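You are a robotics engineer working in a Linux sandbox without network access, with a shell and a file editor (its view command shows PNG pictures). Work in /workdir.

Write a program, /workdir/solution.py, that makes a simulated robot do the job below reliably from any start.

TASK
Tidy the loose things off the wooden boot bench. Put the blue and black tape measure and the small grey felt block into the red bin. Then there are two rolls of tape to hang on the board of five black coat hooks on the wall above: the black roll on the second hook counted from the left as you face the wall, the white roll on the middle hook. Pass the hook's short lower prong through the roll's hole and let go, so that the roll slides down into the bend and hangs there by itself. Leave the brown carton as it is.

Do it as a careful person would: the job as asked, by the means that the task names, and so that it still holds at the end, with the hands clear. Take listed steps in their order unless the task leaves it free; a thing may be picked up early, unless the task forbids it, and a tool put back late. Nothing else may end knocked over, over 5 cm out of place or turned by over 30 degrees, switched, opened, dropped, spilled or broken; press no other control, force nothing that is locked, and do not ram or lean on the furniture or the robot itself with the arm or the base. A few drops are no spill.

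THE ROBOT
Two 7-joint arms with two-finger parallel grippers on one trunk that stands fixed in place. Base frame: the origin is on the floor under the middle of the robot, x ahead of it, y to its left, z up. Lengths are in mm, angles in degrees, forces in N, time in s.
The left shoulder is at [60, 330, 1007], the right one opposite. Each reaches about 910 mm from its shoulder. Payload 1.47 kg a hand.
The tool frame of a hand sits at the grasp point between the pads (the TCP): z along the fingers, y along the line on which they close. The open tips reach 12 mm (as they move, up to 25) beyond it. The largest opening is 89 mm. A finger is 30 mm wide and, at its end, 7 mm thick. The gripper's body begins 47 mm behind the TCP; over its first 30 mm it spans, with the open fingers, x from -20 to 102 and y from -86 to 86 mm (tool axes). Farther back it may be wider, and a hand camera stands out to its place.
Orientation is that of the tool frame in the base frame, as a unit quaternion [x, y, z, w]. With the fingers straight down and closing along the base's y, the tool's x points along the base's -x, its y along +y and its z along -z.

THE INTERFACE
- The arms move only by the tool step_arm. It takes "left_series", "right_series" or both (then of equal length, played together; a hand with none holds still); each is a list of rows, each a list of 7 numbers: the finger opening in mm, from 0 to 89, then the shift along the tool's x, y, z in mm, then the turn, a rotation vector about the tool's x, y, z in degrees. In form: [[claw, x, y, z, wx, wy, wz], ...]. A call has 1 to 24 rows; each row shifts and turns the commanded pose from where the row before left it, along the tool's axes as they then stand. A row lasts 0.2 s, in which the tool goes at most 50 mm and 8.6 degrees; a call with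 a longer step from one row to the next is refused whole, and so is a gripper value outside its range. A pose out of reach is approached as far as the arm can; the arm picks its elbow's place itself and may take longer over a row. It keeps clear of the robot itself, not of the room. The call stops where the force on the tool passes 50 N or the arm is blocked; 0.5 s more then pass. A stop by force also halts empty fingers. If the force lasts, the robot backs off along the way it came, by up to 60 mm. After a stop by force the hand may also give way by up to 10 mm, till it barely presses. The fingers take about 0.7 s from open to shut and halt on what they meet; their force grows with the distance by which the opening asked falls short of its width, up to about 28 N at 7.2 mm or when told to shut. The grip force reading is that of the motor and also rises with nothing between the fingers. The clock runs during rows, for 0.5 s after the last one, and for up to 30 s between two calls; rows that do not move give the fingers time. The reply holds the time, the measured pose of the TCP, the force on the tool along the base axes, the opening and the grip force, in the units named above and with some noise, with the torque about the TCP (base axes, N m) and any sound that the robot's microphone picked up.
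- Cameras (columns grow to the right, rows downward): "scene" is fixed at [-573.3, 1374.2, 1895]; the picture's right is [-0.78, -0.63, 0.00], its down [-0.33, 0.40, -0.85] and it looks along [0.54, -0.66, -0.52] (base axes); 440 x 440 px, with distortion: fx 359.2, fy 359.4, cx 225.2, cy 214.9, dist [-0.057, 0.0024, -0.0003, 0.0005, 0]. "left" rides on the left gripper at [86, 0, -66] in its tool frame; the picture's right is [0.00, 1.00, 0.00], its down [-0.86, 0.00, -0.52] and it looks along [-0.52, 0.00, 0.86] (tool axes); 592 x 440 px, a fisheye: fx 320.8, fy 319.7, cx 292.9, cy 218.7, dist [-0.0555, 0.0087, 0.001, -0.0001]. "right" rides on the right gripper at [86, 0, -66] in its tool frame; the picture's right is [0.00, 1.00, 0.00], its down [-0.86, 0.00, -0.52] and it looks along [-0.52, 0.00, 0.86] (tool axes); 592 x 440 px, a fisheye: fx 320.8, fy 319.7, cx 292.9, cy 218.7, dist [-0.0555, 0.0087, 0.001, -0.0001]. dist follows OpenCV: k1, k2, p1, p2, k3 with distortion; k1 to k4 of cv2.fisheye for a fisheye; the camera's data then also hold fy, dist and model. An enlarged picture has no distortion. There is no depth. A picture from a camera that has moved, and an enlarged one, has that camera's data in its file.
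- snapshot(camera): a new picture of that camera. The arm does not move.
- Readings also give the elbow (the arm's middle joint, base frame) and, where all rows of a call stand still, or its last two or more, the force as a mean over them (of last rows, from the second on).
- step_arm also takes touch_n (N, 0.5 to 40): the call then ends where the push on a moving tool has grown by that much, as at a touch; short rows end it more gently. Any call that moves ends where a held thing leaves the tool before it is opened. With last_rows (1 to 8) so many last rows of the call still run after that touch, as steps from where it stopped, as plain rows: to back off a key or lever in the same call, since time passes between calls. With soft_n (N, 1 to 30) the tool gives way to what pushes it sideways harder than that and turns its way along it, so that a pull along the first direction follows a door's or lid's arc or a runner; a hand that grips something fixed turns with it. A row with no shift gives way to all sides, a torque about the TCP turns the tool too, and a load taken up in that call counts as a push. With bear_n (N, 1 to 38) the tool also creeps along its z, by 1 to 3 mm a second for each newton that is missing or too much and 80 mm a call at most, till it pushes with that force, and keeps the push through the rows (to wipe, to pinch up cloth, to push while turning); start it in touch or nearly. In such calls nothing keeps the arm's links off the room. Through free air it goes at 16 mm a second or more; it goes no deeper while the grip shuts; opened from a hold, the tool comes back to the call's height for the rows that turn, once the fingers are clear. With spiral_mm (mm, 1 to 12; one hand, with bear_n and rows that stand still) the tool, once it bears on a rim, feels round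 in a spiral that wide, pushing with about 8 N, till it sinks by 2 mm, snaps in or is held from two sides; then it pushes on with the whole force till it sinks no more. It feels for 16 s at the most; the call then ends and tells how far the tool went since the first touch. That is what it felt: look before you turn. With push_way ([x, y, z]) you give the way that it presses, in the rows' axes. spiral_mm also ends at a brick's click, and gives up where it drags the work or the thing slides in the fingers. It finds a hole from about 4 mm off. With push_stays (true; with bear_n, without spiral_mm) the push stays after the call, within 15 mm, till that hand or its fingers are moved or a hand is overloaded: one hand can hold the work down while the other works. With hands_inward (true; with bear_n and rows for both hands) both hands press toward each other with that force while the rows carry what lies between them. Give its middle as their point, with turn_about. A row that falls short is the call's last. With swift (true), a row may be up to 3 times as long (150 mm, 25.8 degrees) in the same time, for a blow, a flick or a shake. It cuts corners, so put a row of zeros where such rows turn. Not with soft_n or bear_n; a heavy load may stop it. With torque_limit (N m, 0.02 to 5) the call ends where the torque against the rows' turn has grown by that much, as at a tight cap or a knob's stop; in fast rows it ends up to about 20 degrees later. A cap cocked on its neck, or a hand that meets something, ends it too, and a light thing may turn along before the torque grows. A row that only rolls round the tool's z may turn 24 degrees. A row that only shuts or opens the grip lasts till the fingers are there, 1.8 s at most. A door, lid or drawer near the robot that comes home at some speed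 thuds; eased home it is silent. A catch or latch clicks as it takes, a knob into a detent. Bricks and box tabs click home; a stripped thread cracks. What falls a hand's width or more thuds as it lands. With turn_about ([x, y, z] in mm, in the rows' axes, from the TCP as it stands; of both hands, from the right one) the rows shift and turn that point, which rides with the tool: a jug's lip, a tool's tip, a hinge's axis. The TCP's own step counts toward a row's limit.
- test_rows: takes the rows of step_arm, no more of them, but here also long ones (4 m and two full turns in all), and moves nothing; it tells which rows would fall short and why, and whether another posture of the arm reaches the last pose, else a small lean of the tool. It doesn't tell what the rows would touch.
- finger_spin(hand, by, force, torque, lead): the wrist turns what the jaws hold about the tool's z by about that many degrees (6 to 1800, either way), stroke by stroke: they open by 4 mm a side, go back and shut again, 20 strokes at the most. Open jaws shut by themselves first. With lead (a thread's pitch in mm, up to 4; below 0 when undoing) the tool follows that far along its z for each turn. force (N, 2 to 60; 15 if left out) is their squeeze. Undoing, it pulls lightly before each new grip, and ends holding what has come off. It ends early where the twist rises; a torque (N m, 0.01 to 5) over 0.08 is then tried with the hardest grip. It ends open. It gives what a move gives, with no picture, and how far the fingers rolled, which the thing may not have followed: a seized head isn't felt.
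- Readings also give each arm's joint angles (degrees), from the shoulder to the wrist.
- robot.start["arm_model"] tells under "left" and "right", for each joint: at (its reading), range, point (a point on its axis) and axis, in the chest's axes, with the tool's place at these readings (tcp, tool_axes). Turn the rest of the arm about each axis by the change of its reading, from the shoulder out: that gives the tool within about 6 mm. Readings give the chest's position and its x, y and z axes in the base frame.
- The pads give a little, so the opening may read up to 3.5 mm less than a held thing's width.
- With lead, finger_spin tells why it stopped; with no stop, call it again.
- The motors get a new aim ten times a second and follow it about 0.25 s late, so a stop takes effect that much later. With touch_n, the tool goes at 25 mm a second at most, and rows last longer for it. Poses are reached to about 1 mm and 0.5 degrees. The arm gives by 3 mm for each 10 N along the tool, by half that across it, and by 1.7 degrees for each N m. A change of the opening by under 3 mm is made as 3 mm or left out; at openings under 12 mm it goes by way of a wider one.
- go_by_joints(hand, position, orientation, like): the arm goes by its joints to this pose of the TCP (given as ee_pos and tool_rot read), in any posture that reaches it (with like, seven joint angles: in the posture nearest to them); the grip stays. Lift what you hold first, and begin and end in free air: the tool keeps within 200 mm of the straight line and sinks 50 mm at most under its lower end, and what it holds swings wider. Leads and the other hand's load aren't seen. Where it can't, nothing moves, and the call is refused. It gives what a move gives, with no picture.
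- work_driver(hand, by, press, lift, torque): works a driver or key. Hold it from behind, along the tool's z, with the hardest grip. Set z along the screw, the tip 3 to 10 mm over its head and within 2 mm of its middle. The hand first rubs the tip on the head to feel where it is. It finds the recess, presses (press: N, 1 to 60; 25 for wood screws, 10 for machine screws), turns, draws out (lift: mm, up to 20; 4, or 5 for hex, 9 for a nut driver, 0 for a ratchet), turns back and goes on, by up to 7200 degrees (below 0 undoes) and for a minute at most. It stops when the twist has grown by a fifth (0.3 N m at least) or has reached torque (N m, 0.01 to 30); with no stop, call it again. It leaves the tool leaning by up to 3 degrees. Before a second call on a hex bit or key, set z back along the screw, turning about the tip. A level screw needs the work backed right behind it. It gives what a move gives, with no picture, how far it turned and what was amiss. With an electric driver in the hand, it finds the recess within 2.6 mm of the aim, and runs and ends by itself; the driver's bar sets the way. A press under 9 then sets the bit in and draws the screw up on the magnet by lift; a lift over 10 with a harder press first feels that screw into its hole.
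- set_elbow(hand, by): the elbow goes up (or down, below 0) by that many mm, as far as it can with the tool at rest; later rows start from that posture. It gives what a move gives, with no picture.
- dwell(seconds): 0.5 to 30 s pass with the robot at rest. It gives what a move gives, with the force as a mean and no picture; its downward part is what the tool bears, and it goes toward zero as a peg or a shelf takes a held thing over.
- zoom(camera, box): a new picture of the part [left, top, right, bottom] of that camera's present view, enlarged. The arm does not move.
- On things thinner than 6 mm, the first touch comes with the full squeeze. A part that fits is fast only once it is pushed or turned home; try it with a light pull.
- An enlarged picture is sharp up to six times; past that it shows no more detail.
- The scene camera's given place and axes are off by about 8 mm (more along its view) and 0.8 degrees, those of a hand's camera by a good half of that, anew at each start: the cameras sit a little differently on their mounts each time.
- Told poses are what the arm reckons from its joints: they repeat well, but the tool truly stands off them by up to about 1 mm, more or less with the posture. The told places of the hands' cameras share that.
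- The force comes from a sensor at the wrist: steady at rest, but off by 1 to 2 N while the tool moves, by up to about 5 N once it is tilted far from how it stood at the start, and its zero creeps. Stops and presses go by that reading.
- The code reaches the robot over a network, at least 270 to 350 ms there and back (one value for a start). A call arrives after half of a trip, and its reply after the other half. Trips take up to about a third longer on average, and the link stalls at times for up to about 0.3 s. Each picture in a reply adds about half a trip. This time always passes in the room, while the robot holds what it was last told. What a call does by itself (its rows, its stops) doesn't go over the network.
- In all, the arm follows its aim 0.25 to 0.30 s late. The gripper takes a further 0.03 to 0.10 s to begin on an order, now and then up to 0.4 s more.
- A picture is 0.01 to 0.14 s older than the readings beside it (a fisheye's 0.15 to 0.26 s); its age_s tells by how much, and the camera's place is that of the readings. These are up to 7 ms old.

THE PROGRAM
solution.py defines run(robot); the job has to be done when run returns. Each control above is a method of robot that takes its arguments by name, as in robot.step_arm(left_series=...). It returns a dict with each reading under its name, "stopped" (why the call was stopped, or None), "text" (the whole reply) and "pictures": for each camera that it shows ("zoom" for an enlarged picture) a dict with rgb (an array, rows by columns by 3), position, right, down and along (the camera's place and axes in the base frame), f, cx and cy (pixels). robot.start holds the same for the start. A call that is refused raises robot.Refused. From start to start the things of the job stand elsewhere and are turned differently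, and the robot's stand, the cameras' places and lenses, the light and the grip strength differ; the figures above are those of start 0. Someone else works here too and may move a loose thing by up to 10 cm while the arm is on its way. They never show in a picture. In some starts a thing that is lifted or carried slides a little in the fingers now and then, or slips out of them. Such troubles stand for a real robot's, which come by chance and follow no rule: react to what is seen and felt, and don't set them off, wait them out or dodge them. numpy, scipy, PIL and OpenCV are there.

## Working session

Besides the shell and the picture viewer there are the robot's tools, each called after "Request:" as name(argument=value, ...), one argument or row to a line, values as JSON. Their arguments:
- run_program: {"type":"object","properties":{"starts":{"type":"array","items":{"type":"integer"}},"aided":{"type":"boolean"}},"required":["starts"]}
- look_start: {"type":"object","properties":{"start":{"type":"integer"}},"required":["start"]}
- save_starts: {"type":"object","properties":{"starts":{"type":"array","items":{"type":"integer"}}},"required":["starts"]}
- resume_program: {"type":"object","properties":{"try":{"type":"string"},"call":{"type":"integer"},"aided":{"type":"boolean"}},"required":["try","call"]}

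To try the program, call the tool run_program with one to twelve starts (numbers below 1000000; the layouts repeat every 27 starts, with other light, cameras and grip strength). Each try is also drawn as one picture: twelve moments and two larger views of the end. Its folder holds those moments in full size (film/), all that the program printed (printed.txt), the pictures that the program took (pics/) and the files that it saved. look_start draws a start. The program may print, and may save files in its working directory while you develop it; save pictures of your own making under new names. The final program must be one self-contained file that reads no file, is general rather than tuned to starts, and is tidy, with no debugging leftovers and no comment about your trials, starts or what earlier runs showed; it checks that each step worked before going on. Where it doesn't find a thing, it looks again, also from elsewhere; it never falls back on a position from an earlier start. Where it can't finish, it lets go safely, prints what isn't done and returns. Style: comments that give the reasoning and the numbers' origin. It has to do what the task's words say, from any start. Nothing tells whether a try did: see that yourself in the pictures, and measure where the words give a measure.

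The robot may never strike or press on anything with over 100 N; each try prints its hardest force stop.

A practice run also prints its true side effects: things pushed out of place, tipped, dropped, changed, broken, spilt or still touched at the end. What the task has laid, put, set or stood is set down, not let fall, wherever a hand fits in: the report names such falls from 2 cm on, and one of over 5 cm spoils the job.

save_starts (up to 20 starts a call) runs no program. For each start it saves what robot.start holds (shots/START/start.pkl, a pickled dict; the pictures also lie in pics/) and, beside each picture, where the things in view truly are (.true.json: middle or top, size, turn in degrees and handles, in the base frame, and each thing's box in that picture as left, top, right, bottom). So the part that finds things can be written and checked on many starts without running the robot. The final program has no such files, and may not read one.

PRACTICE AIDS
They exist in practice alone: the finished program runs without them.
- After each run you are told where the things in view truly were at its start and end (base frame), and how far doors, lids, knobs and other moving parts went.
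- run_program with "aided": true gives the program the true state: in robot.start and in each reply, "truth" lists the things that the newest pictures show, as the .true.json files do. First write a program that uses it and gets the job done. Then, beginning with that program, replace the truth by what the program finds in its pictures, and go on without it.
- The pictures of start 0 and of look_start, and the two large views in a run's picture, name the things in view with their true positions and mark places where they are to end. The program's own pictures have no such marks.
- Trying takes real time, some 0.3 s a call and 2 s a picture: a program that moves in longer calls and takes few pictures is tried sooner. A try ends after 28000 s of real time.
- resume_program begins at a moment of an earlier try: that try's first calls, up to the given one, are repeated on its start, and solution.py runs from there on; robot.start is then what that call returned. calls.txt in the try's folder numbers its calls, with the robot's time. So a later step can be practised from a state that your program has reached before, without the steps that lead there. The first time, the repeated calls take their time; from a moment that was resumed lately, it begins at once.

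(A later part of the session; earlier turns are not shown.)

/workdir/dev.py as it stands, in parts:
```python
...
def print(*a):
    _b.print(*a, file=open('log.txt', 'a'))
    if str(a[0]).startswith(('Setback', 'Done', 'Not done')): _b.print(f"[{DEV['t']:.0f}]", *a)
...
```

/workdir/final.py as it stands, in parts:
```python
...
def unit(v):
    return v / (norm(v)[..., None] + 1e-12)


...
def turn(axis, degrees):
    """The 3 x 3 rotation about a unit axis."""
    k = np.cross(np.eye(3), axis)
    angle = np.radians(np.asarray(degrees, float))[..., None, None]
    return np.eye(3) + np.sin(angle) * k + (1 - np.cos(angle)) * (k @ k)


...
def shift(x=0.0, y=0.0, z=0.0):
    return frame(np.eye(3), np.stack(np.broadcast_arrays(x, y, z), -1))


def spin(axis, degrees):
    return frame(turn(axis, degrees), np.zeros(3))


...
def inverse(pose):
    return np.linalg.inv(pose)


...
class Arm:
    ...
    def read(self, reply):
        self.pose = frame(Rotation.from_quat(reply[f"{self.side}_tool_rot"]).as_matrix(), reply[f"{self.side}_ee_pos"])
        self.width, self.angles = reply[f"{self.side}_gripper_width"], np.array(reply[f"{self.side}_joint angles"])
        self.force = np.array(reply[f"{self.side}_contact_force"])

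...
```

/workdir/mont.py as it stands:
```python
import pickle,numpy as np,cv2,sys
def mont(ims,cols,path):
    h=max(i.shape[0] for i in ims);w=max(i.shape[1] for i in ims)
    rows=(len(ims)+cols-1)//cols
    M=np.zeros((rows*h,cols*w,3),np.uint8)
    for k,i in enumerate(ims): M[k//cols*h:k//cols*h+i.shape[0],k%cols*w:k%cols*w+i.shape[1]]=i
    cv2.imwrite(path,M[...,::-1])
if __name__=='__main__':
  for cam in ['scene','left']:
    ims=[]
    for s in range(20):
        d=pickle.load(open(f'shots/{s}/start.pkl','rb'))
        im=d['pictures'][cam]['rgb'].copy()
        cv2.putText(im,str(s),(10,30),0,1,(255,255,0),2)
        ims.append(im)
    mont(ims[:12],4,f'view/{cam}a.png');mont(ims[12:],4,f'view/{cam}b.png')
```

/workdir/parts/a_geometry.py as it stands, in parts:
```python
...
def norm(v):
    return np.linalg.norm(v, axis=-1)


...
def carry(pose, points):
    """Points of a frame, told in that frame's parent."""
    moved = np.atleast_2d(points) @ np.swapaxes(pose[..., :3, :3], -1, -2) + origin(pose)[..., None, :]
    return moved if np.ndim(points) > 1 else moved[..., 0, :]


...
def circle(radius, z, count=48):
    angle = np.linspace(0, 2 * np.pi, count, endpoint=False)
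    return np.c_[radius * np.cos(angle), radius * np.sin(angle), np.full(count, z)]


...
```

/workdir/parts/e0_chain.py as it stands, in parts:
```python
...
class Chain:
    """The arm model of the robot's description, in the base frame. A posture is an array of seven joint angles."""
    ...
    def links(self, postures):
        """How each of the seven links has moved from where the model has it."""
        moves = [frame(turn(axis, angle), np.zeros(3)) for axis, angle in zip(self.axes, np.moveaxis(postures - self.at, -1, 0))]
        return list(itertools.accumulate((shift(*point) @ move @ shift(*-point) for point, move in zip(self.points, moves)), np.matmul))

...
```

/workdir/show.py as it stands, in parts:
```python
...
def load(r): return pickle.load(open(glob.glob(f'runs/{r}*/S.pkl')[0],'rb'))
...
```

```bash
cd /workdir; cut -c1-200 runs/017_start12/log.txt | head -50; python - <<'E'
import pickle,cv2
from mont import mont
M=pickle.load(open('runs/017_start12/meas.pkl','rb'))
print([(m[0],m[2]['rgb'].shape) for m in M])
mont([m[2]['rgb'] for m in M],4,'view/a.png')
E
```

```text
Setback go left dq 4 dt 1.1 qerr [-1.8  0.9  0.   0.1  0.8 -0.8 -1.3] perr [ 0.1 -0.1  0.7] None
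Setback go left dq 20 dt 1.4 qerr [-2.8  1.2  0.   0.4  1.2 -1.3 -1.7] perr [-0.  -0.  -0.2] None
Setback go left dq 98 dt 3.0 qerr [-5.4  2.7  0.   0.6  2.3 -2.4 -3.6] perr [-0.  -0.3 -0.1] None
Setback go left dq 123 dt 3.5 qerr [-1.9  0.8 -0.1  0.2  0.9 -0.8 -1.5] perr [-0.2  0.2 -0.1] None
Setback go left dq 14 dt 1.3 qerr [-2.4  1.  -0.5  0.3  1.1 -1.4 -2. ] perr [-0.1  0.2  0.2] None
Setback go left dq 25 dt 1.6 qerr [-3.   1.  -1.5  0.5  0.7 -2.2 -2.8] perr [ 0.4 -0.3 -0.2] None
Setback go left dq 40 dt 1.9 qerr [-2.2  0.9  0.   0.3  1.  -1.  -1.6] perr [-0.2 -0.2  0.1] None
   refused go_by_joints it found no way there; nothing moved
Setback refused left [120.6 -74.  -75.9 107.   34.4  77.1 -85. ] it found no way there; nothing moved
   refused go_by_joints it found no way there; nothing moved
Setback refused left [ 132.6 -104.1  -59.1  109.     0.6   67.8  -60. ] it found no way there; nothing moved
   refused go_by_joints it found no way there; nothing moved
Setback refused left [  61.9   77.1  -96.1  104.3 -123.3  160.   -20. ] it found no way there; nothing moved
   refused go_by_joints it found no way there; nothing moved
Setback refused left [-61.   66.1 100.  106.2  41.8  81.8 -90. ] it found no way there; nothing moved
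   refused go_by_joints it found no way there; nothing moved
Setback refused left [-119.3  -83.8   79.6  103.1 -113.1  154.4  -15. ] it found no way there; nothing moved
   refused go_by_joints it found no way there; nothing moved
Setback refused left [ 132.6 -104.1  -59.1  109.     0.5   67.8 -150. ] it found no way there; nothing moved
   refused go_by_joints it found no way there; nothing moved
Setback refused left [  55.2  101.  -113.7  101.7  -93.9  138.  -100. ] it found no way there; nothing moved
   refused go_by_joints it found no way there; nothing moved
Setback refused left [ -47.4  104.1  120.9  109.     0.5   67.8 -150. ] it found no way there; nothing moved
   refused go_by_joints it found no way there; nothing moved
Setback refused left [117.8 -56.8 -85.1 105.2  49.6  88.1  -5. ] it found no way there; nothing moved
   refused go_by_joints it found no way there; nothing moved
Setback refused left [129.6 -98.8 -62.6 108.9   7.2  68.2  25. ] it found no way there; nothing moved
   refused go_by_joints it found no way there; nothing moved
Setback refused left [  63.2   66.2  -91.1  107.1 -146.8  167.5   55. ] it found no way there; nothing moved
   refused go_by_joints it found no way there; nothing moved
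Setback refused left [-61.   66.  100.  106.1  41.8  81.9   0. ] it found no way there; nothing moved
   refused go_by_joints it found no way there; nothing moved
Setback refused left [-120.9  -33.9  102.6  104.   121.7  159.2  -10. ] it found no way there; nothing moved
   refused go_by_joints it found no way there; nothing moved
Setback refused left [117.8 -45.8 -92.3 104.   58.4  96.5  80. ] it found no way there; nothing moved
   refused go_by_joints it found no way there; nothing moved
Setback refused left [ 156.1  -74.5  -79.8   62.4 -155.3  -84.4  -75. ] it found no way there; nothing moved
   refused go_by_joints it found no way there; nothing moved
Setback refused left [-58.2  31.5  74.5 102.8  69.1 108.6  75. ] it found no way there; nothing moved
   refused go_by_joints it found no way there; nothing moved
Setback refused left [  62.6   72.5  -93.7  105.3 -131.8  163.5  155. ] it found no way there; nothing moved
   refused go_by_joints it found no way there; nothing moved
Setback refused left [-125.8  -26.8  111.9  102.8  110.9  152.9   75. ] it found no way there; nothing moved
   refused go_by_joints it found no way there; nothing moved
Setback refused left [163.5 -82.9 -66.9  50.7   2.7 124.5 -65. ] it found no way there; nothing moved
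   refused go_by_joints it found no way there; nothing moved
Setback refused left [-13.   56.5  56.1  46.7  44.  135.9 -90. ] it found no way there; nothing moved
   refused go_by_joints it found no way there; nothing moved
Setback refused left [  17.6   97.7 -160.    44.4  -61.   143.8  -30. ] it found no way there; nothing moved
   refused go_by_joints it found no way there; nothing moved
[('scene', (440, 440, 3)), ('scene', (440, 440, 3)), ('scene', (440, 440, 3)), ('scene', (440, 440, 3)), ('scene', (440, 440, 3)), ('scene', (440, 440, 3)), ('scene', (440, 440, 3)), ('right', (440, 592, 3))]
```

View /workdir/view/a.png

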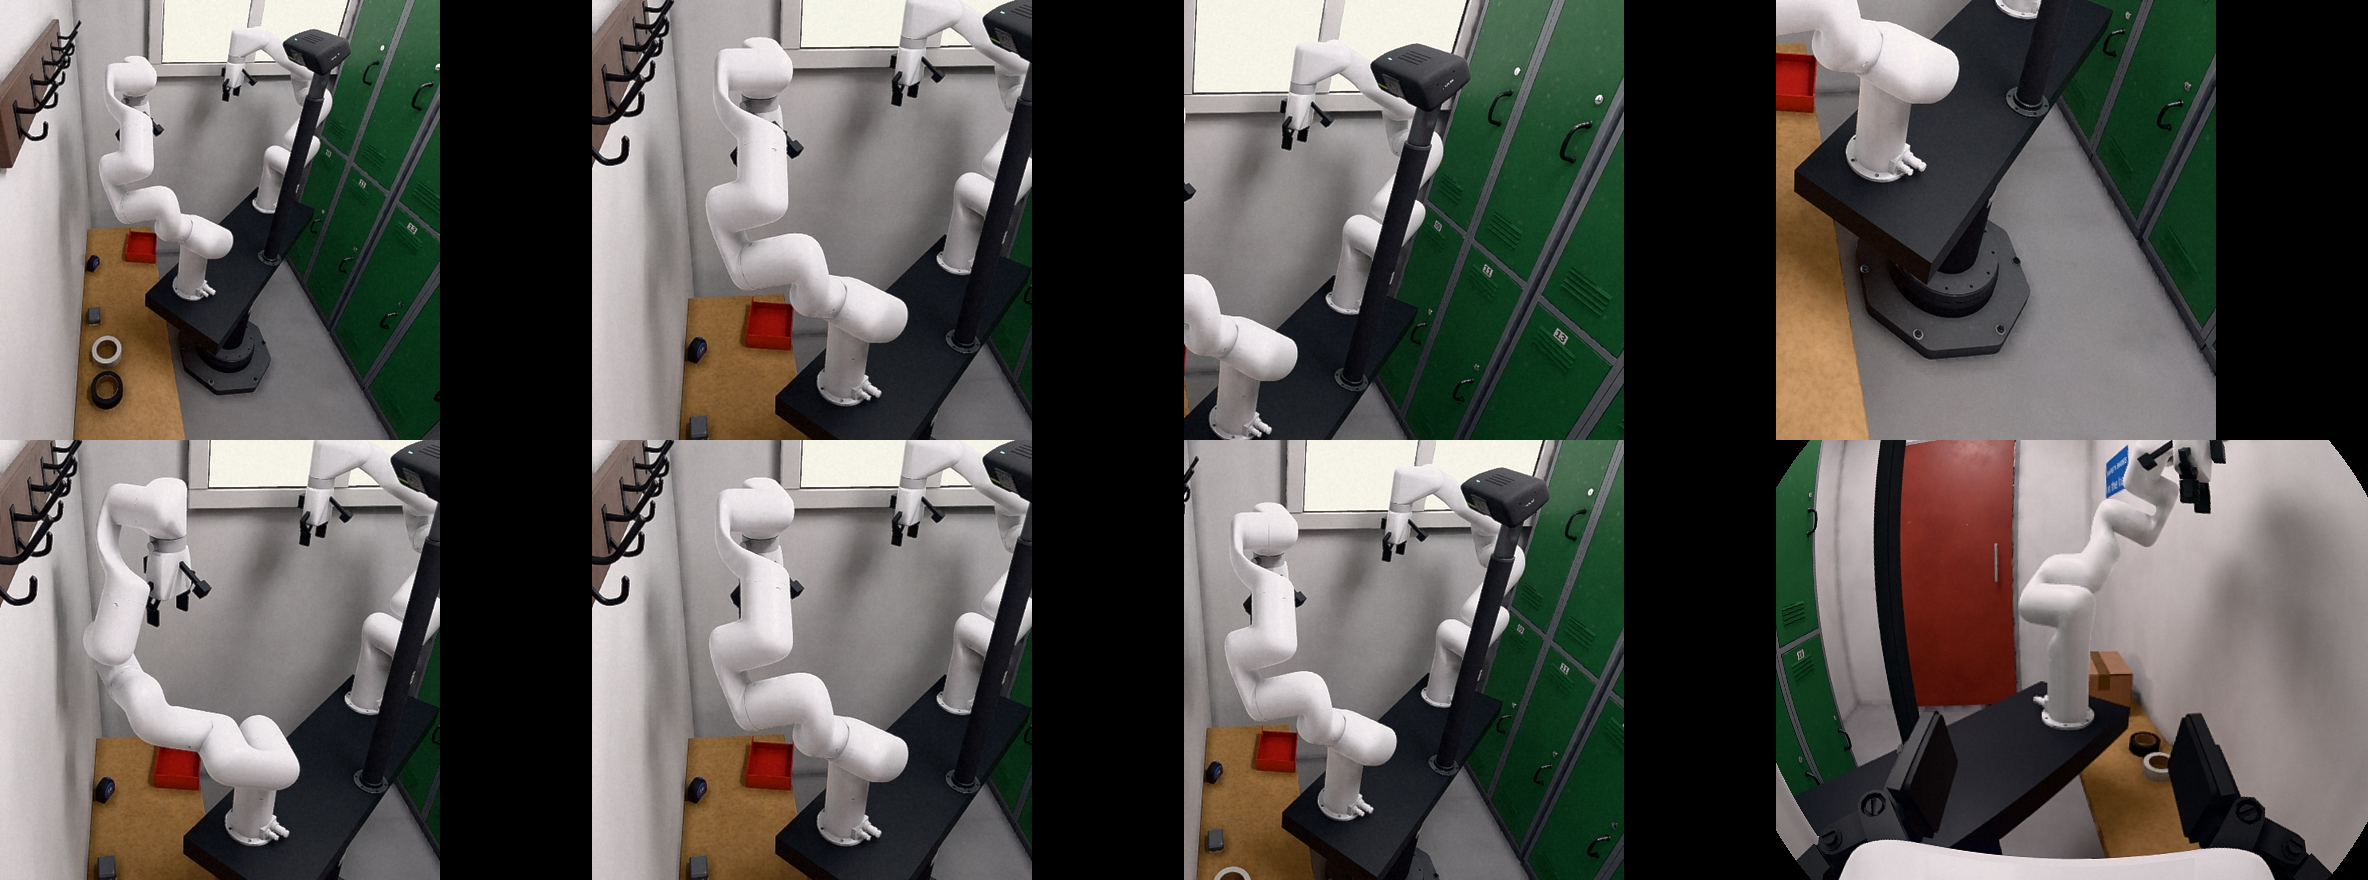

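```bash
cd /workdir; cat > t5.py <<'E'
import pickle,sys
exec(open('parts/a_geometry.py').read()); exec(open('parts/e0_chain.py').read())
from mont import mont
np.set_printoptions(precision=1,suppress=True,linewidth=200)
M=pickle.load(open('runs/017_start12/meas.pkl','rb')); d=pickle.load(open('shots/12/start.pkl','rb'))
C={s:Chain(d,s) for s in('left','right')}
def proj(p,pts):
    l=(np.array(pts,float)-p['position'])@np.c_[p['right'],p['down'],p['along']]
    if p.get('model','').startswith('fish'):
        r=norm(l[...,:2]);a=np.arctan2(r,l[...,2]);sc=a*np.polyval([*p['dist'][3::-1],1],a*a)/r
        return l[...,:2]*sc[...,None]*p['f']+(p['cx'],p['cy']),p['f']/norm(l)
    return l[...,:2]/l[...,2:]*p['f']+(p['cx'],p['cy']),p['f']/l[...,2]
def balls(c,sg):
    a,p=c.axes,c.points;S,E,W,F=p[1],p[3],p[4],p[6]
    return [(0,S,50),(1,S+sg[0]*75*a[1],50),(1,S+sg[0]*60*a[1]+90*a[2],50),(1,S+160*a[2],50),(2,S+230*a[2],48),(2,E,48),
      (3,E+sg[1]*70*a[3],48),(3,W-315*a[4]+sg[1]*50*a[3],48),(3,W-260*a[4],45),(3,W-190*a[4],45),(4,W-125*a[4],45),(4,W-60*a[4]+sg[2]*50*a[5],35),(4,W+sg[2]*45*a[5],42),(5,W,42),(5,F+97*a[6],45),(5,F+35*a[6],42)]
if __name__=='__main__':
  ims=[];k=2
  for i in (1,4,7,2):
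    cam,Q,p=M[i]; im=cv2.resize(p['rgb'],None,fx=k,fy=k,interpolation=cv2.INTER_CUBIC)
    for s in C:
        if s==cam: continue
        c=C[s];L=c.links(Q[s])
        for j,pt,r in balls(c,eval(sys.argv[1])):
            px,sc=proj(p,carry(L[j],pt)); cv2.circle(im,tuple(((px+.5)*k).astype(int).tolist()),int(r*sc*k),[(255,0,0),(0,160,0),(0,0,255),(255,0,255),(0,190,190),(230,130,0)][j],1)
        px,_=proj(p,circle(63,740)+(*c.shoulder[:2],0))
        for x in px: cv2.circle(im,tuple(((x+.5)*k).astype(int).tolist()),1,(255,255,0),-1)
    ims.append(im)
  mont(ims,2,'view/a.png')
E
python t5.py "(1,1,1)"
```

```text
(no output)
```

View /workdir/view/a.png

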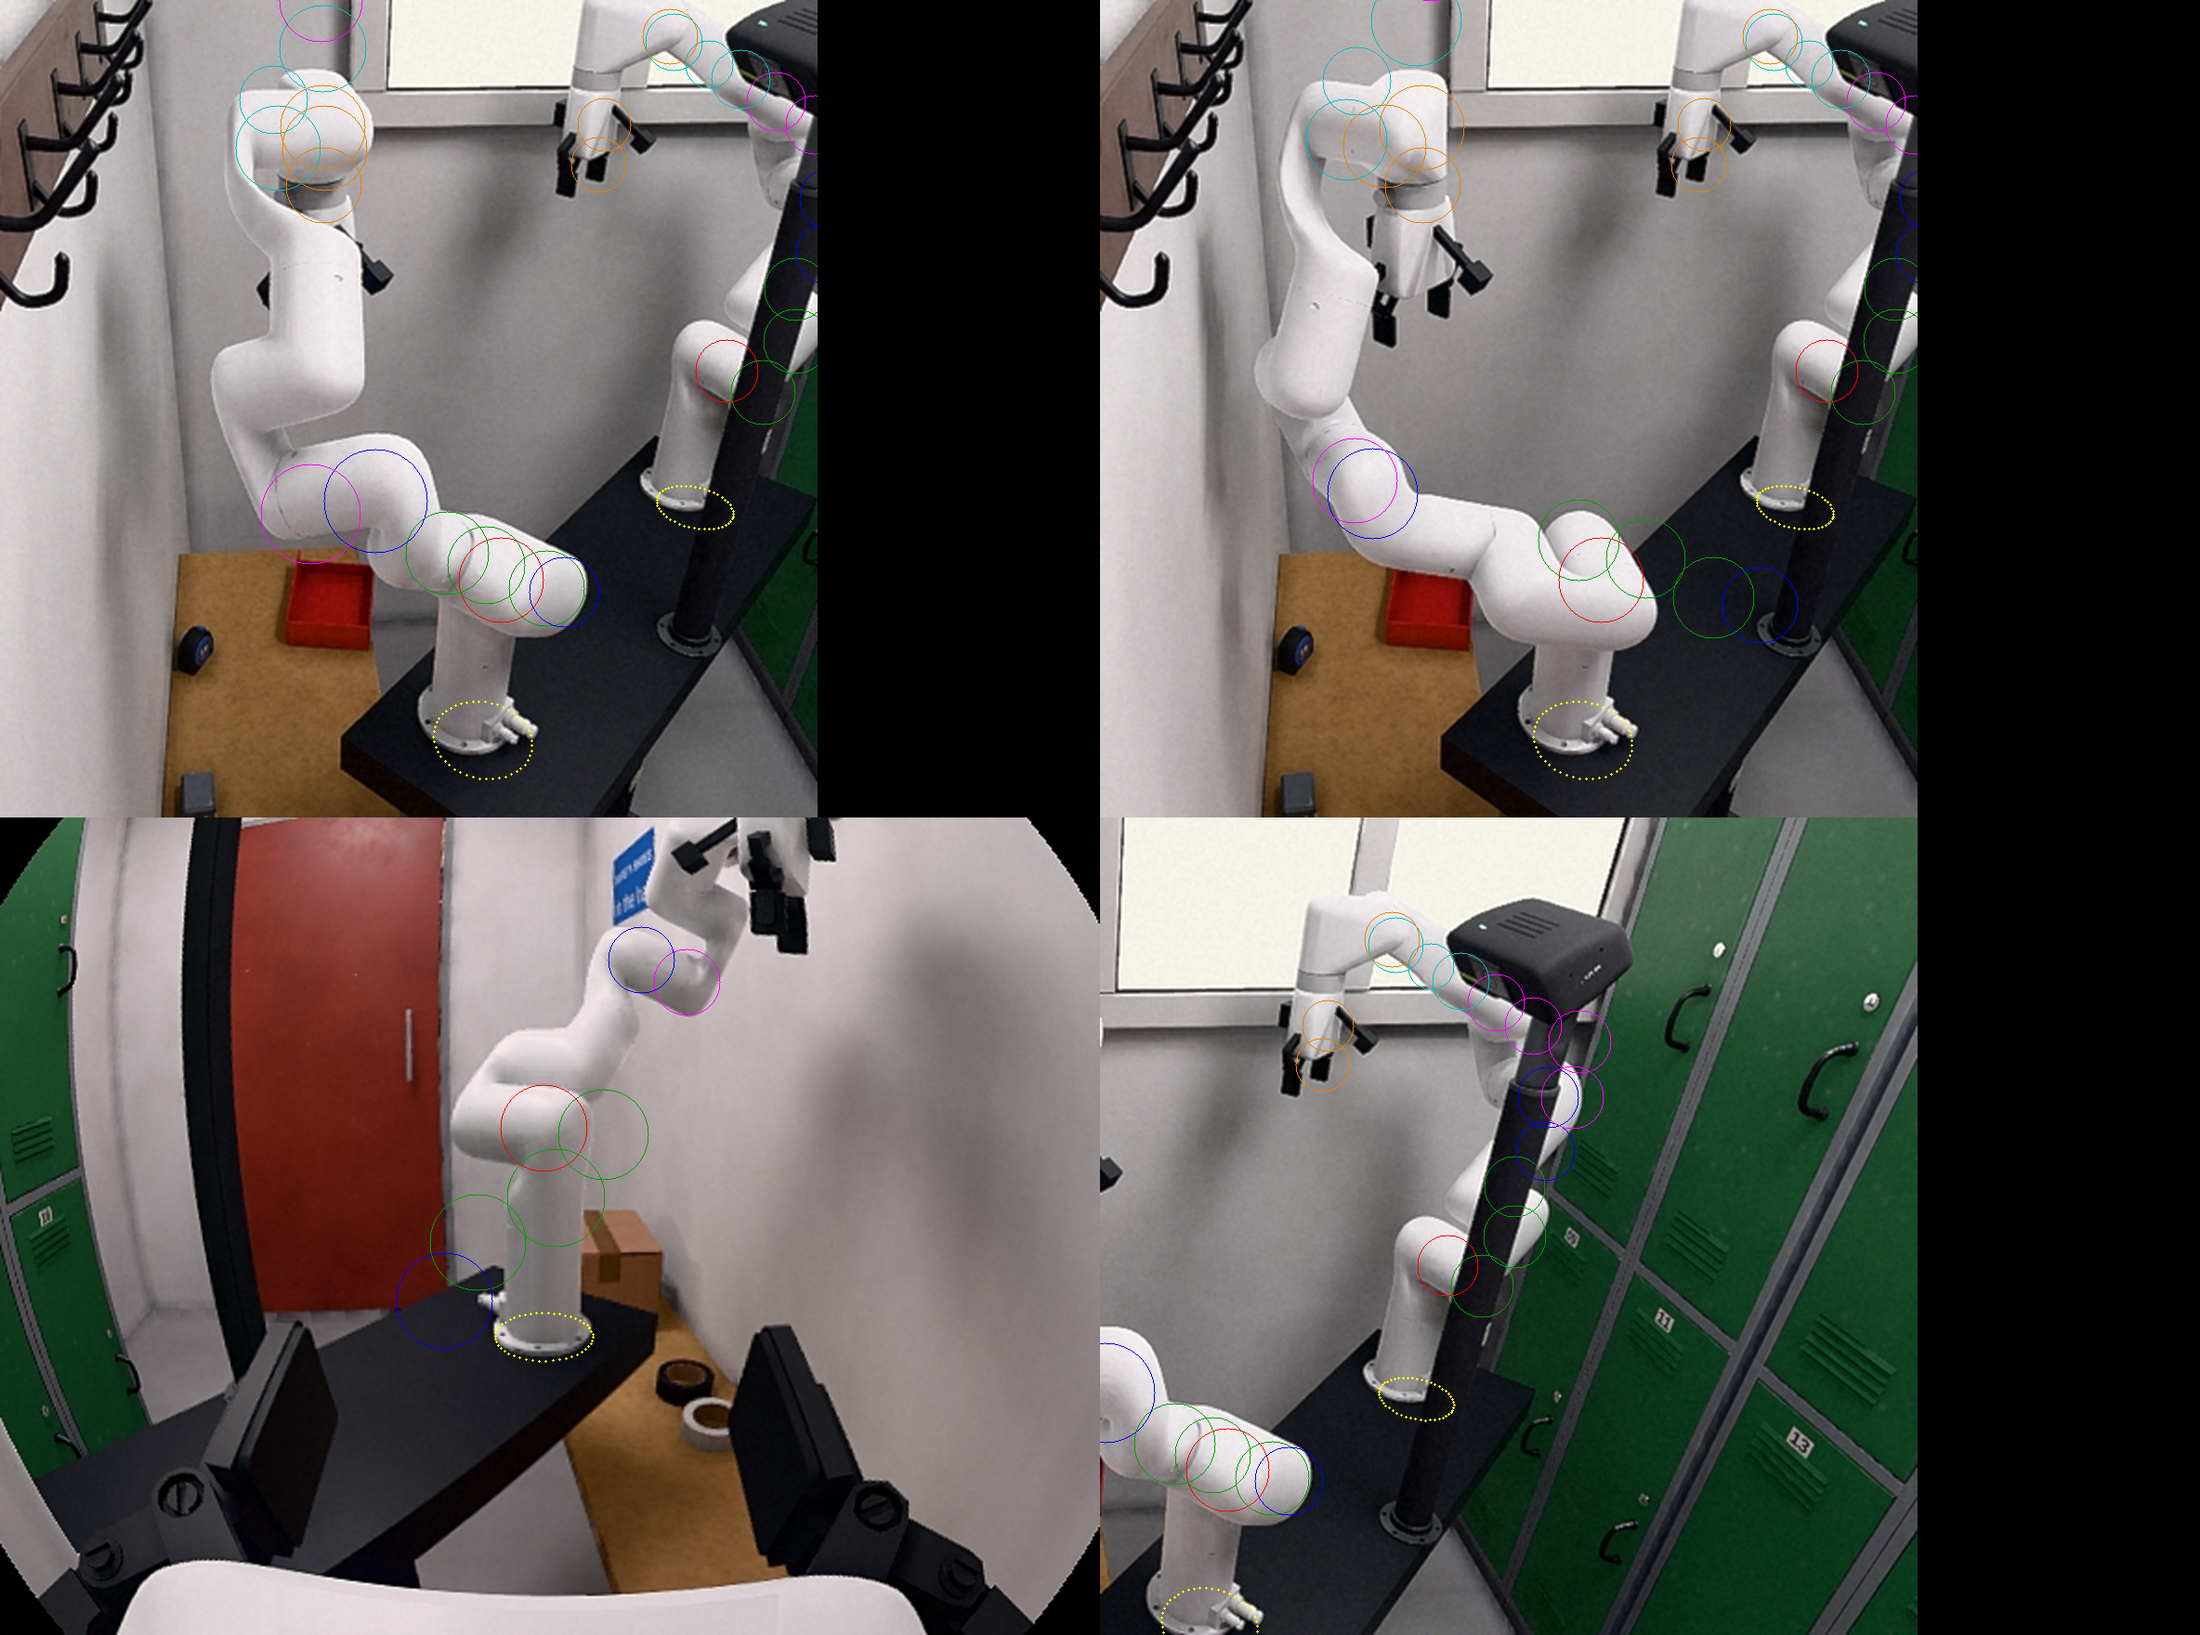

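```bash
cd /workdir; python - <<'E'
s=open('t5.py').read()
a=s.index('def balls');b=s.index("if __name__")
s=s[:a]+'''def balls(c,sg):
    a,p=c.axes.copy(),c.points;S,E,W,F=p[1],p[3],p[4],p[6];a[::2]*=np.sign(a[0,2])
    return [(0,S,50),(1,S-80*a[1],50),(1,S-70*a[1]+100*a[2],50),(1,S+130*a[2],52),(2,S+210*a[2],48),(2,E,50),
      (3,E+75*a[3],48),(3,W-275*a[4]+70*a[3],48),(3,W-250*a[4],48),(3,W-180*a[4],45),(4,W-125*a[4],45),(4,W-65*a[4]+60*a[5],30),(4,W+45*a[5],42),(5,W,45),(5,F-100*a[6],48),(5,F-35*a[6],42)]
'''+s[b:]
s=s.replace("    if p.get('model'","    if not p.get('model','').startswith('fish'): l=l@turn(Y,1.0)@turn(X,-0.85)\n    if p.get('model'")
open('t5.py','w').write(s)
E
python t5.py "(1,1,1)"
```

```text
(no output)
```

View /workdir/view/a.png

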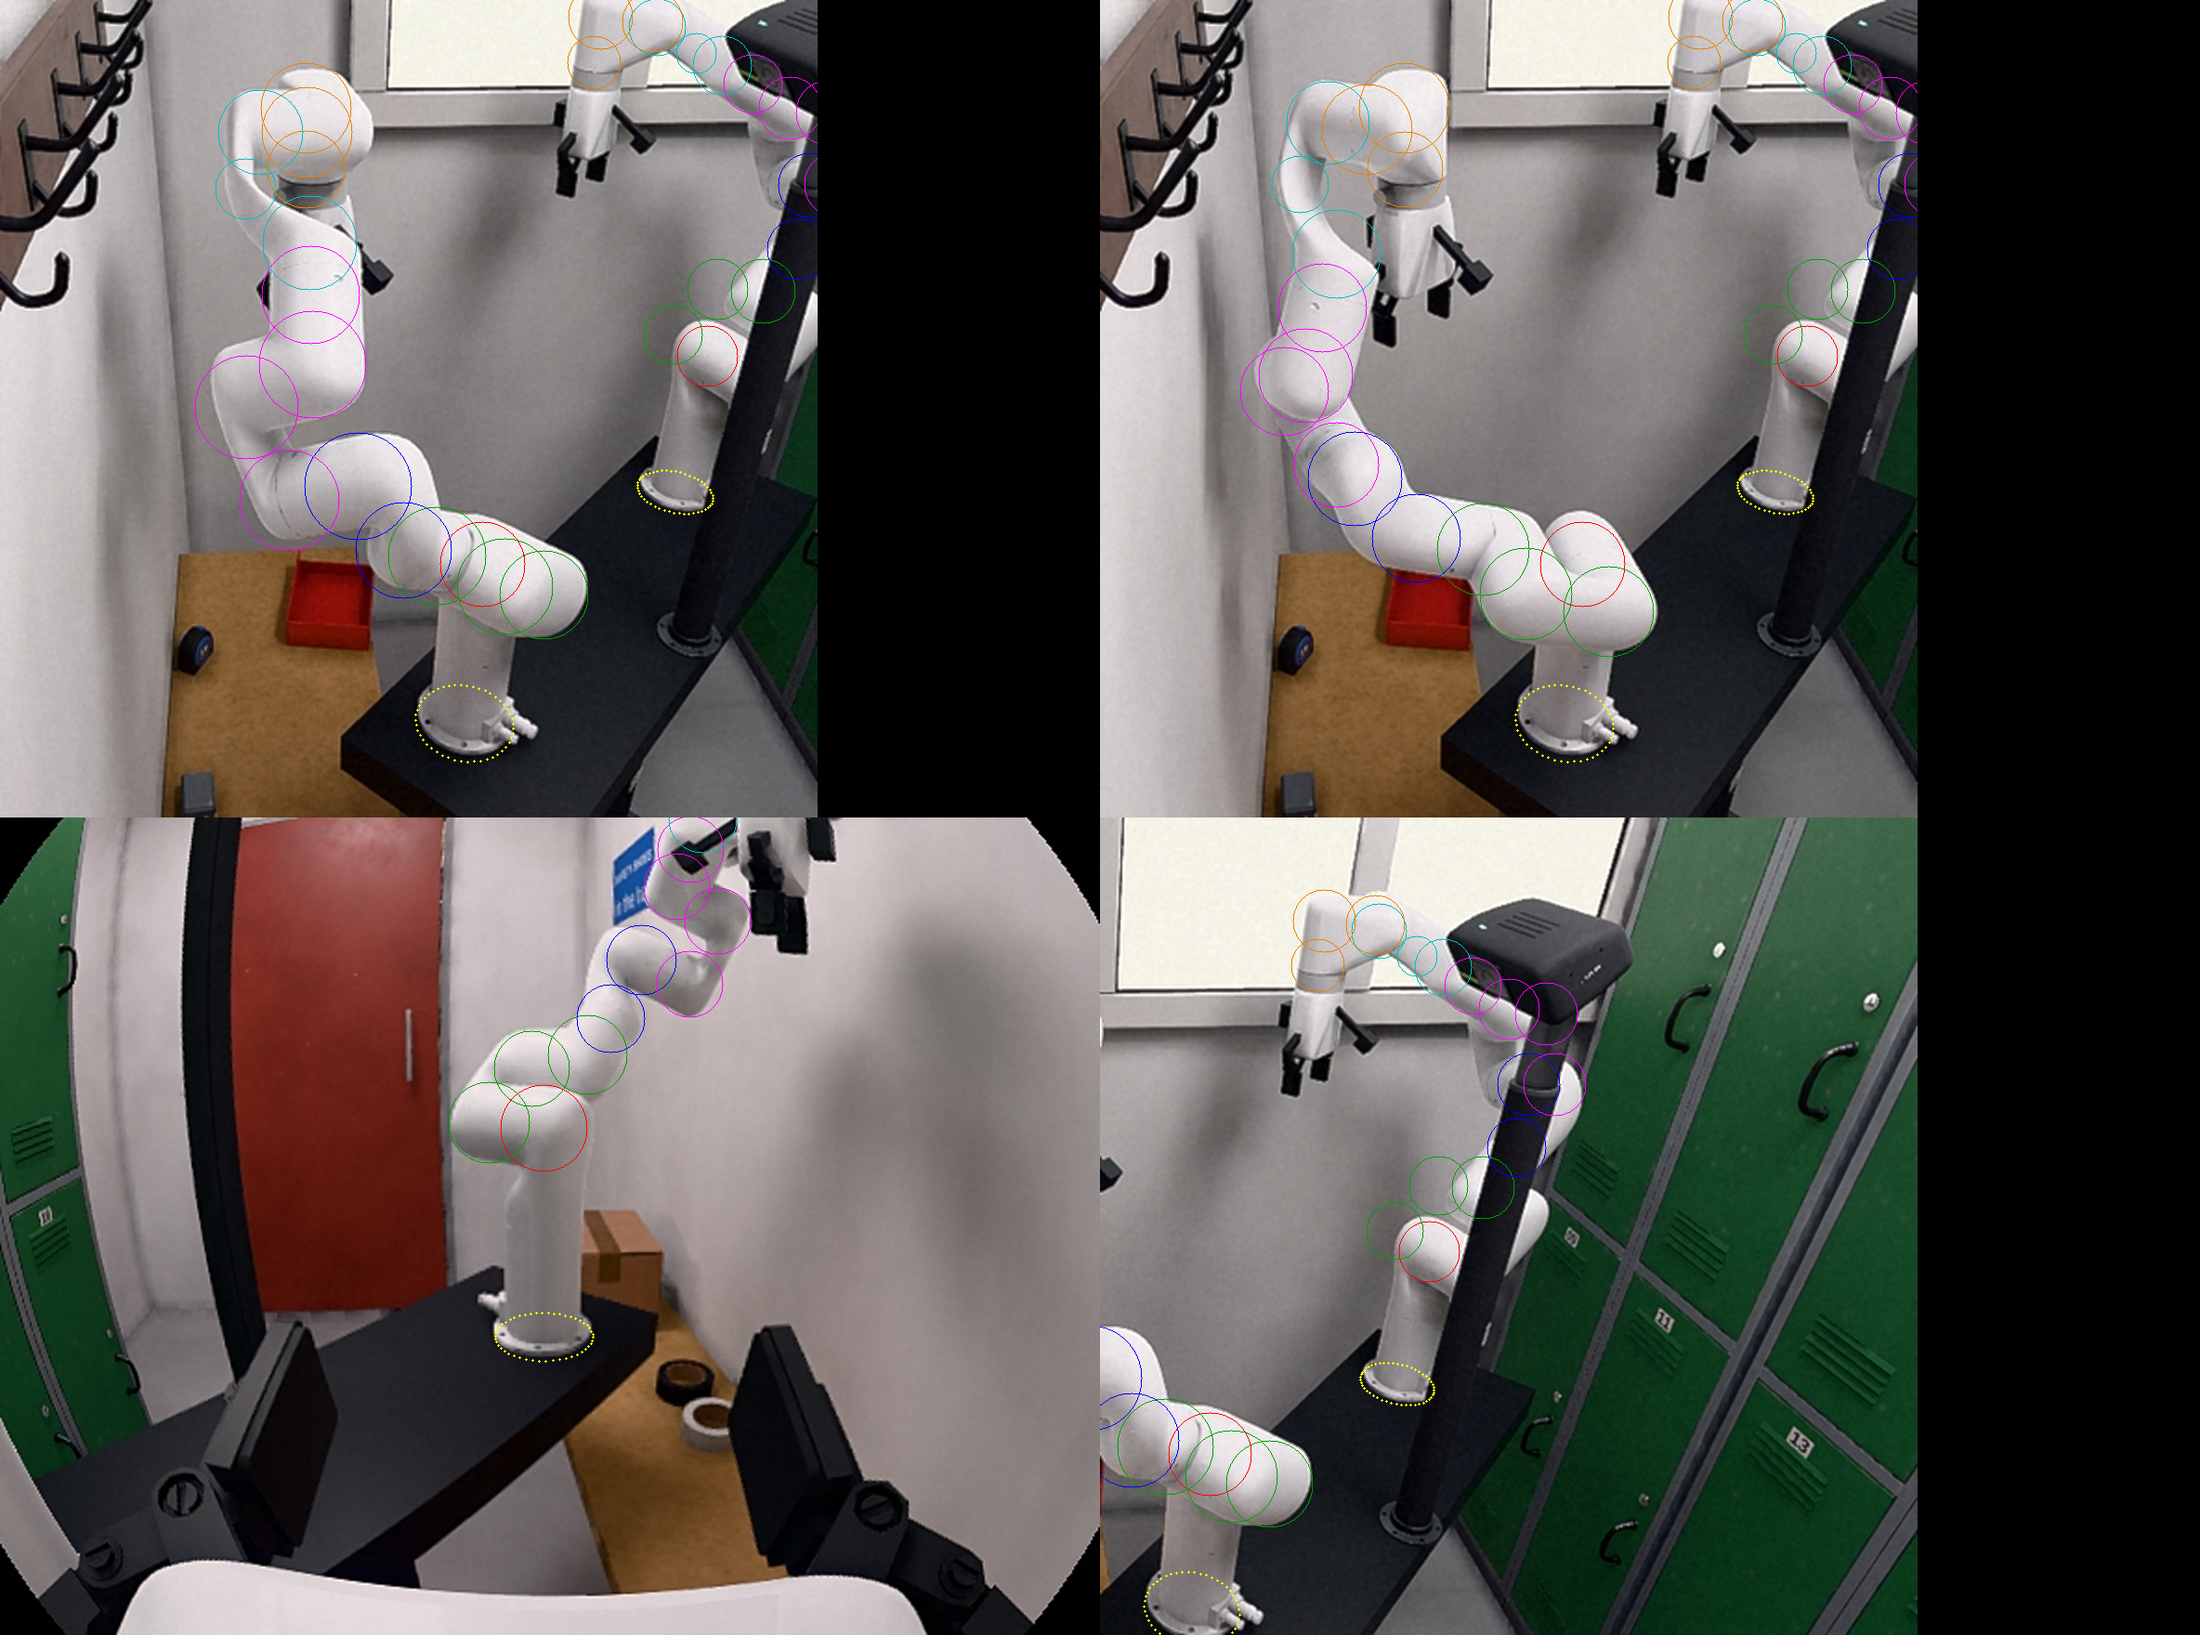

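```bash
cd /workdir; cat > t6.py <<'E'
exec(open('t5.py').read().split("if __name__")[0])
def ray(i,u,v):
    p=M[i][2];l=np.array([(u-p['cx'])/p['f'],(v-p['cy'])/p['f'],1])@(turn(Y,1.0)@turn(X,-0.85)).T
    return np.array(p['position']),np.c_[p['right'],p['down'],p['along']]@l
def hit(i,u,v,n,c):
    o,dv=ray(i,u,v);return o+dv*(c-o@n)/(dv@n)
wall=shift(*(702*unit(X+Y)))@spin(Z,45)
# picture 3 (plate) offsets in the montage: x0=1776
for nm,uv in dict(front_left=(19,169),back_left=(153,257),back_right=(335,10)).items(): print(nm,hit(3,*uv,Z,740))
print('thick',hit(3,19,190,Y,hit(3,19,169,Z,740)[1]))
print('post',hit(3,252,102,Z,740), hit(3,231,102,Z,740))
s=2368/2223/2
print('front right',hit(2,(1393-1111)*s,(1345-826)*s,Z,740), 'back right',hit(2,(1551-1111)*s,(1404-826)*s,Z,740))
for nm,uv in dict(a=(1462,940),b=(1550,908),c=(1648,955),d=(1575,1030),e=(1465,965),f=(1570,965)).items(): print('head',nm,hit(2,(uv[0]-1111)*s,(uv[1]-826)*s,Y,0))
W=lambda p:carry(inverse(wall),p)
print('black',W(np.array([134,700,480.])))
for uv in ((283,125),(432,380),(370,275)): print('lockers foot',W(hit(3,*uv,Z,0)))
print('bench end',W(hit(1,181*s,560*s,Z,460)))
y0=W(hit(1,181*s,560*s,Z,460))[1]
n=wall[:3,0]
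print('corner',W(hit(1,190*s,555*s,n,702)),W(hit(1,150*s,130*s,n,702)))
yc=W(hit(1,190*s,555*s,n,702))[1]
for uv in ((380,97),(380,127),(700,95),(700,127),(355,40)): print('sill',W(hit(1,uv[0]*s,uv[1]*s,wall[:3,1],yc)))
for sd in C: print(sd,W(C[sd].shoulder))
E
python t6.py
```

```text
front_left [167.1 449.3 740. ]
back_left [-122.3  447.1  740. ]
back_right [-132.2 -469.2  740. ]
thick [166.1 449.3 679.6]
post [-102.4  -12.   740. ] [-67.7  17.3 740. ]
front right [ 154.5 -468.7  740. ] back right [-137. -471.  740.]
head a [  23.3    0.  1550.6]
head b [ -57.6    0.  1591.3]
head c [-157.9    0.  1560.2]
head d [-112.2    0.  1479.9]
head e [  14.4    0.  1526.3]
head f [ -90.5    0.  1541.3]
black [-112.3  400.2  480. ]
lockers foot [-1295.7  -531.6     0. ]
lockers foot [-1297.2   322.6     0. ]
lockers foot [-1294.9    42.1     0. ]
bench end [ -12.6 -513.1  460. ]
corner [   0.  -870.1  177.5] [   0.  -844.3 1218.7]
sill [-432.6 -870.1 1265.8]
sill [-434.4 -870.1 1209.4]
sill [-1060.4  -870.1  1260.4]
sill [-1073.6  -870.1  1198.3]
sill [-383.2 -870.1 1368.7]
left [-426.4  191.1 1006.8]
right [-893.1 -275.6 1006.8]
```

```bash
cd /workdir; python - <<'E'
s=open('t5.py').read()
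a=s.index('def balls');b=s.index("if __name__")
s=s[:a]+'''def balls(c,sg=0):
    a,p=c.axes*np.sign(c.axes[0,2]),c.points;S,E,W,F=p[1],p[3],p[4],p[6]
    return [(0,S,52),(1,S+80*a[1],50),(1,S+70*a[1]+100*a[2],50),(1,S+130*a[2],52),(2,S+210*a[2],48),(2,E+15*a[3],50),
      (3,E-75*a[3],48),(3,W-260*a[4]-62*a[3],46),(3,W-250*a[4],46),(3,W-180*a[4],45),(4,W-125*a[4],44),(4,W-65*a[4]-55*a[5],30),(4,W-40*a[5],42),(5,W+20*a[5],45),(5,F-100*a[6],48),(5,F-35*a[6],42)]
'''+s[b:]
open('t5.py','w').write(s)
E
cat > t7.py <<'E'
exec(open('t5.py').read().split("if __name__")[0])
def ext(s,side,q,wall):
    c=Chain(pickle.load(open(f'shots/{s}/start.pkl','rb')),side);L=c.links(np.array(q))
    for j,pt,r in balls(c): print(j,carry(inverse(wall),carry(L[j],pt)),r)
ext(16,'right',[67.7,-45.2,-29.9,111.6,-20.4,108.,-137.6],shift(651))
print();ext(16,'right',[63.3,-43.7,-27.3,107.6,-19.7,111.8,-142.9],shift(651))
print();ext(12,'left',[121.8,-89.7,-121.,108.8,-123.1,55.2,-99.2],shift(*(702*unit(X+Y)))@spin(Z,45))
d=pickle.load(open('shots/16/start.pkl','rb'));p=d['pictures']['right'];im=cv2.resize(p['rgb'],None,fx=2,fy=2)
for y,z in ((-410,460),(-660,0),(-760,0)):
    for x in proj(p,np.linspace((100,y,z),(651,y,z),30))[0]: cv2.circle(im,tuple(((x+.5)*2).astype(int).tolist()),1,(255,0,0),-1)
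mont([im,cv2.resize(pickle.load(open('shots/23/start.pkl','rb'))['pictures']['scene']['rgb'],None,fx=2,fy=2)],2,'view/a.png')
E
python t7.py
```

```text
0 [-590.8 -329.9 1007. ] 52
1 [-664.8 -299.5 1007. ] 50
1 [-682.5 -369.  1077.5] 50
1 [-625.8 -415.2 1098.6] 52
2 [-647.3 -467.8 1155. ] 48
2 [-643.4 -492.7 1251. ] 50
3 [-583.2 -551.5 1219.2] 48
3 [-530.2 -530.9 1317.9] 46
3 [-564.2 -484.4 1343. ] 46
3 [-512.2 -443.  1364.9] 45
4 [-471.3 -410.5 1382.1] 44
4 [-392.1 -417.8 1399.5] 30
4 [-353.2 -367.7 1420.2] 42
5 [-390.9 -321.1 1421.6] 45
5 [-319.1 -288.9 1424.4] 48
5 [-319.9 -287.5 1359.5] 42

0 [-590.8 -329.9 1007. ] 52
1 [-662.3 -293.9 1007. ] 50
1 [-684.4 -360.2 1079.3] 50
1 [-631.2 -410.1 1101. ] 52
2 [-656.  -459.5 1158.8] 48
2 [-654.8 -481.  1255.8] 50
3 [-596.8 -543.6 1227.3] 48
3 [-549.  -527.2 1329.5] 46
3 [-581.4 -478.7 1352.8] 46
3 [-528.3 -441.1 1378.5] 45
4 [-486.5 -411.6 1398.6] 44
4 [-409.1 -424.2 1420.4] 30
4 [-368.4 -377.  1444.3] 42
5 [-403.1 -328.1 1444.5] 45
5 [-329.5 -300.5 1447.1] 48
5 [-329.9 -300.5 1382.1] 42

0 [-426.4  191.1 1006.8] 52
1 [-444.6  268.9 1006.8] 50
1 [-345.   282.  1007.3] 50
1 [-299.8  220.7 1007.5] 52
2 [-221.9  239.  1007.9] 48
2 [-129.   206.7  994.2] 50
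3 [-139.2  251.9  917.1] 48
3 [-71.7 170.1 875.4] 46
3 [-65.9 130.3 923.6] 46
3 [-74.8  69.9 889.4] 45
4 [-81.7  22.4 862.5] 44
4 [-40.4 -46.9 851.4] 30
4 [-61.9 -98.2 814.6] 42
5 [-115.2  -79.1  794.6] 45
5 [-125.4 -155.9  808.6] 48
5 [-106.4 -167.   747.4] 42
```

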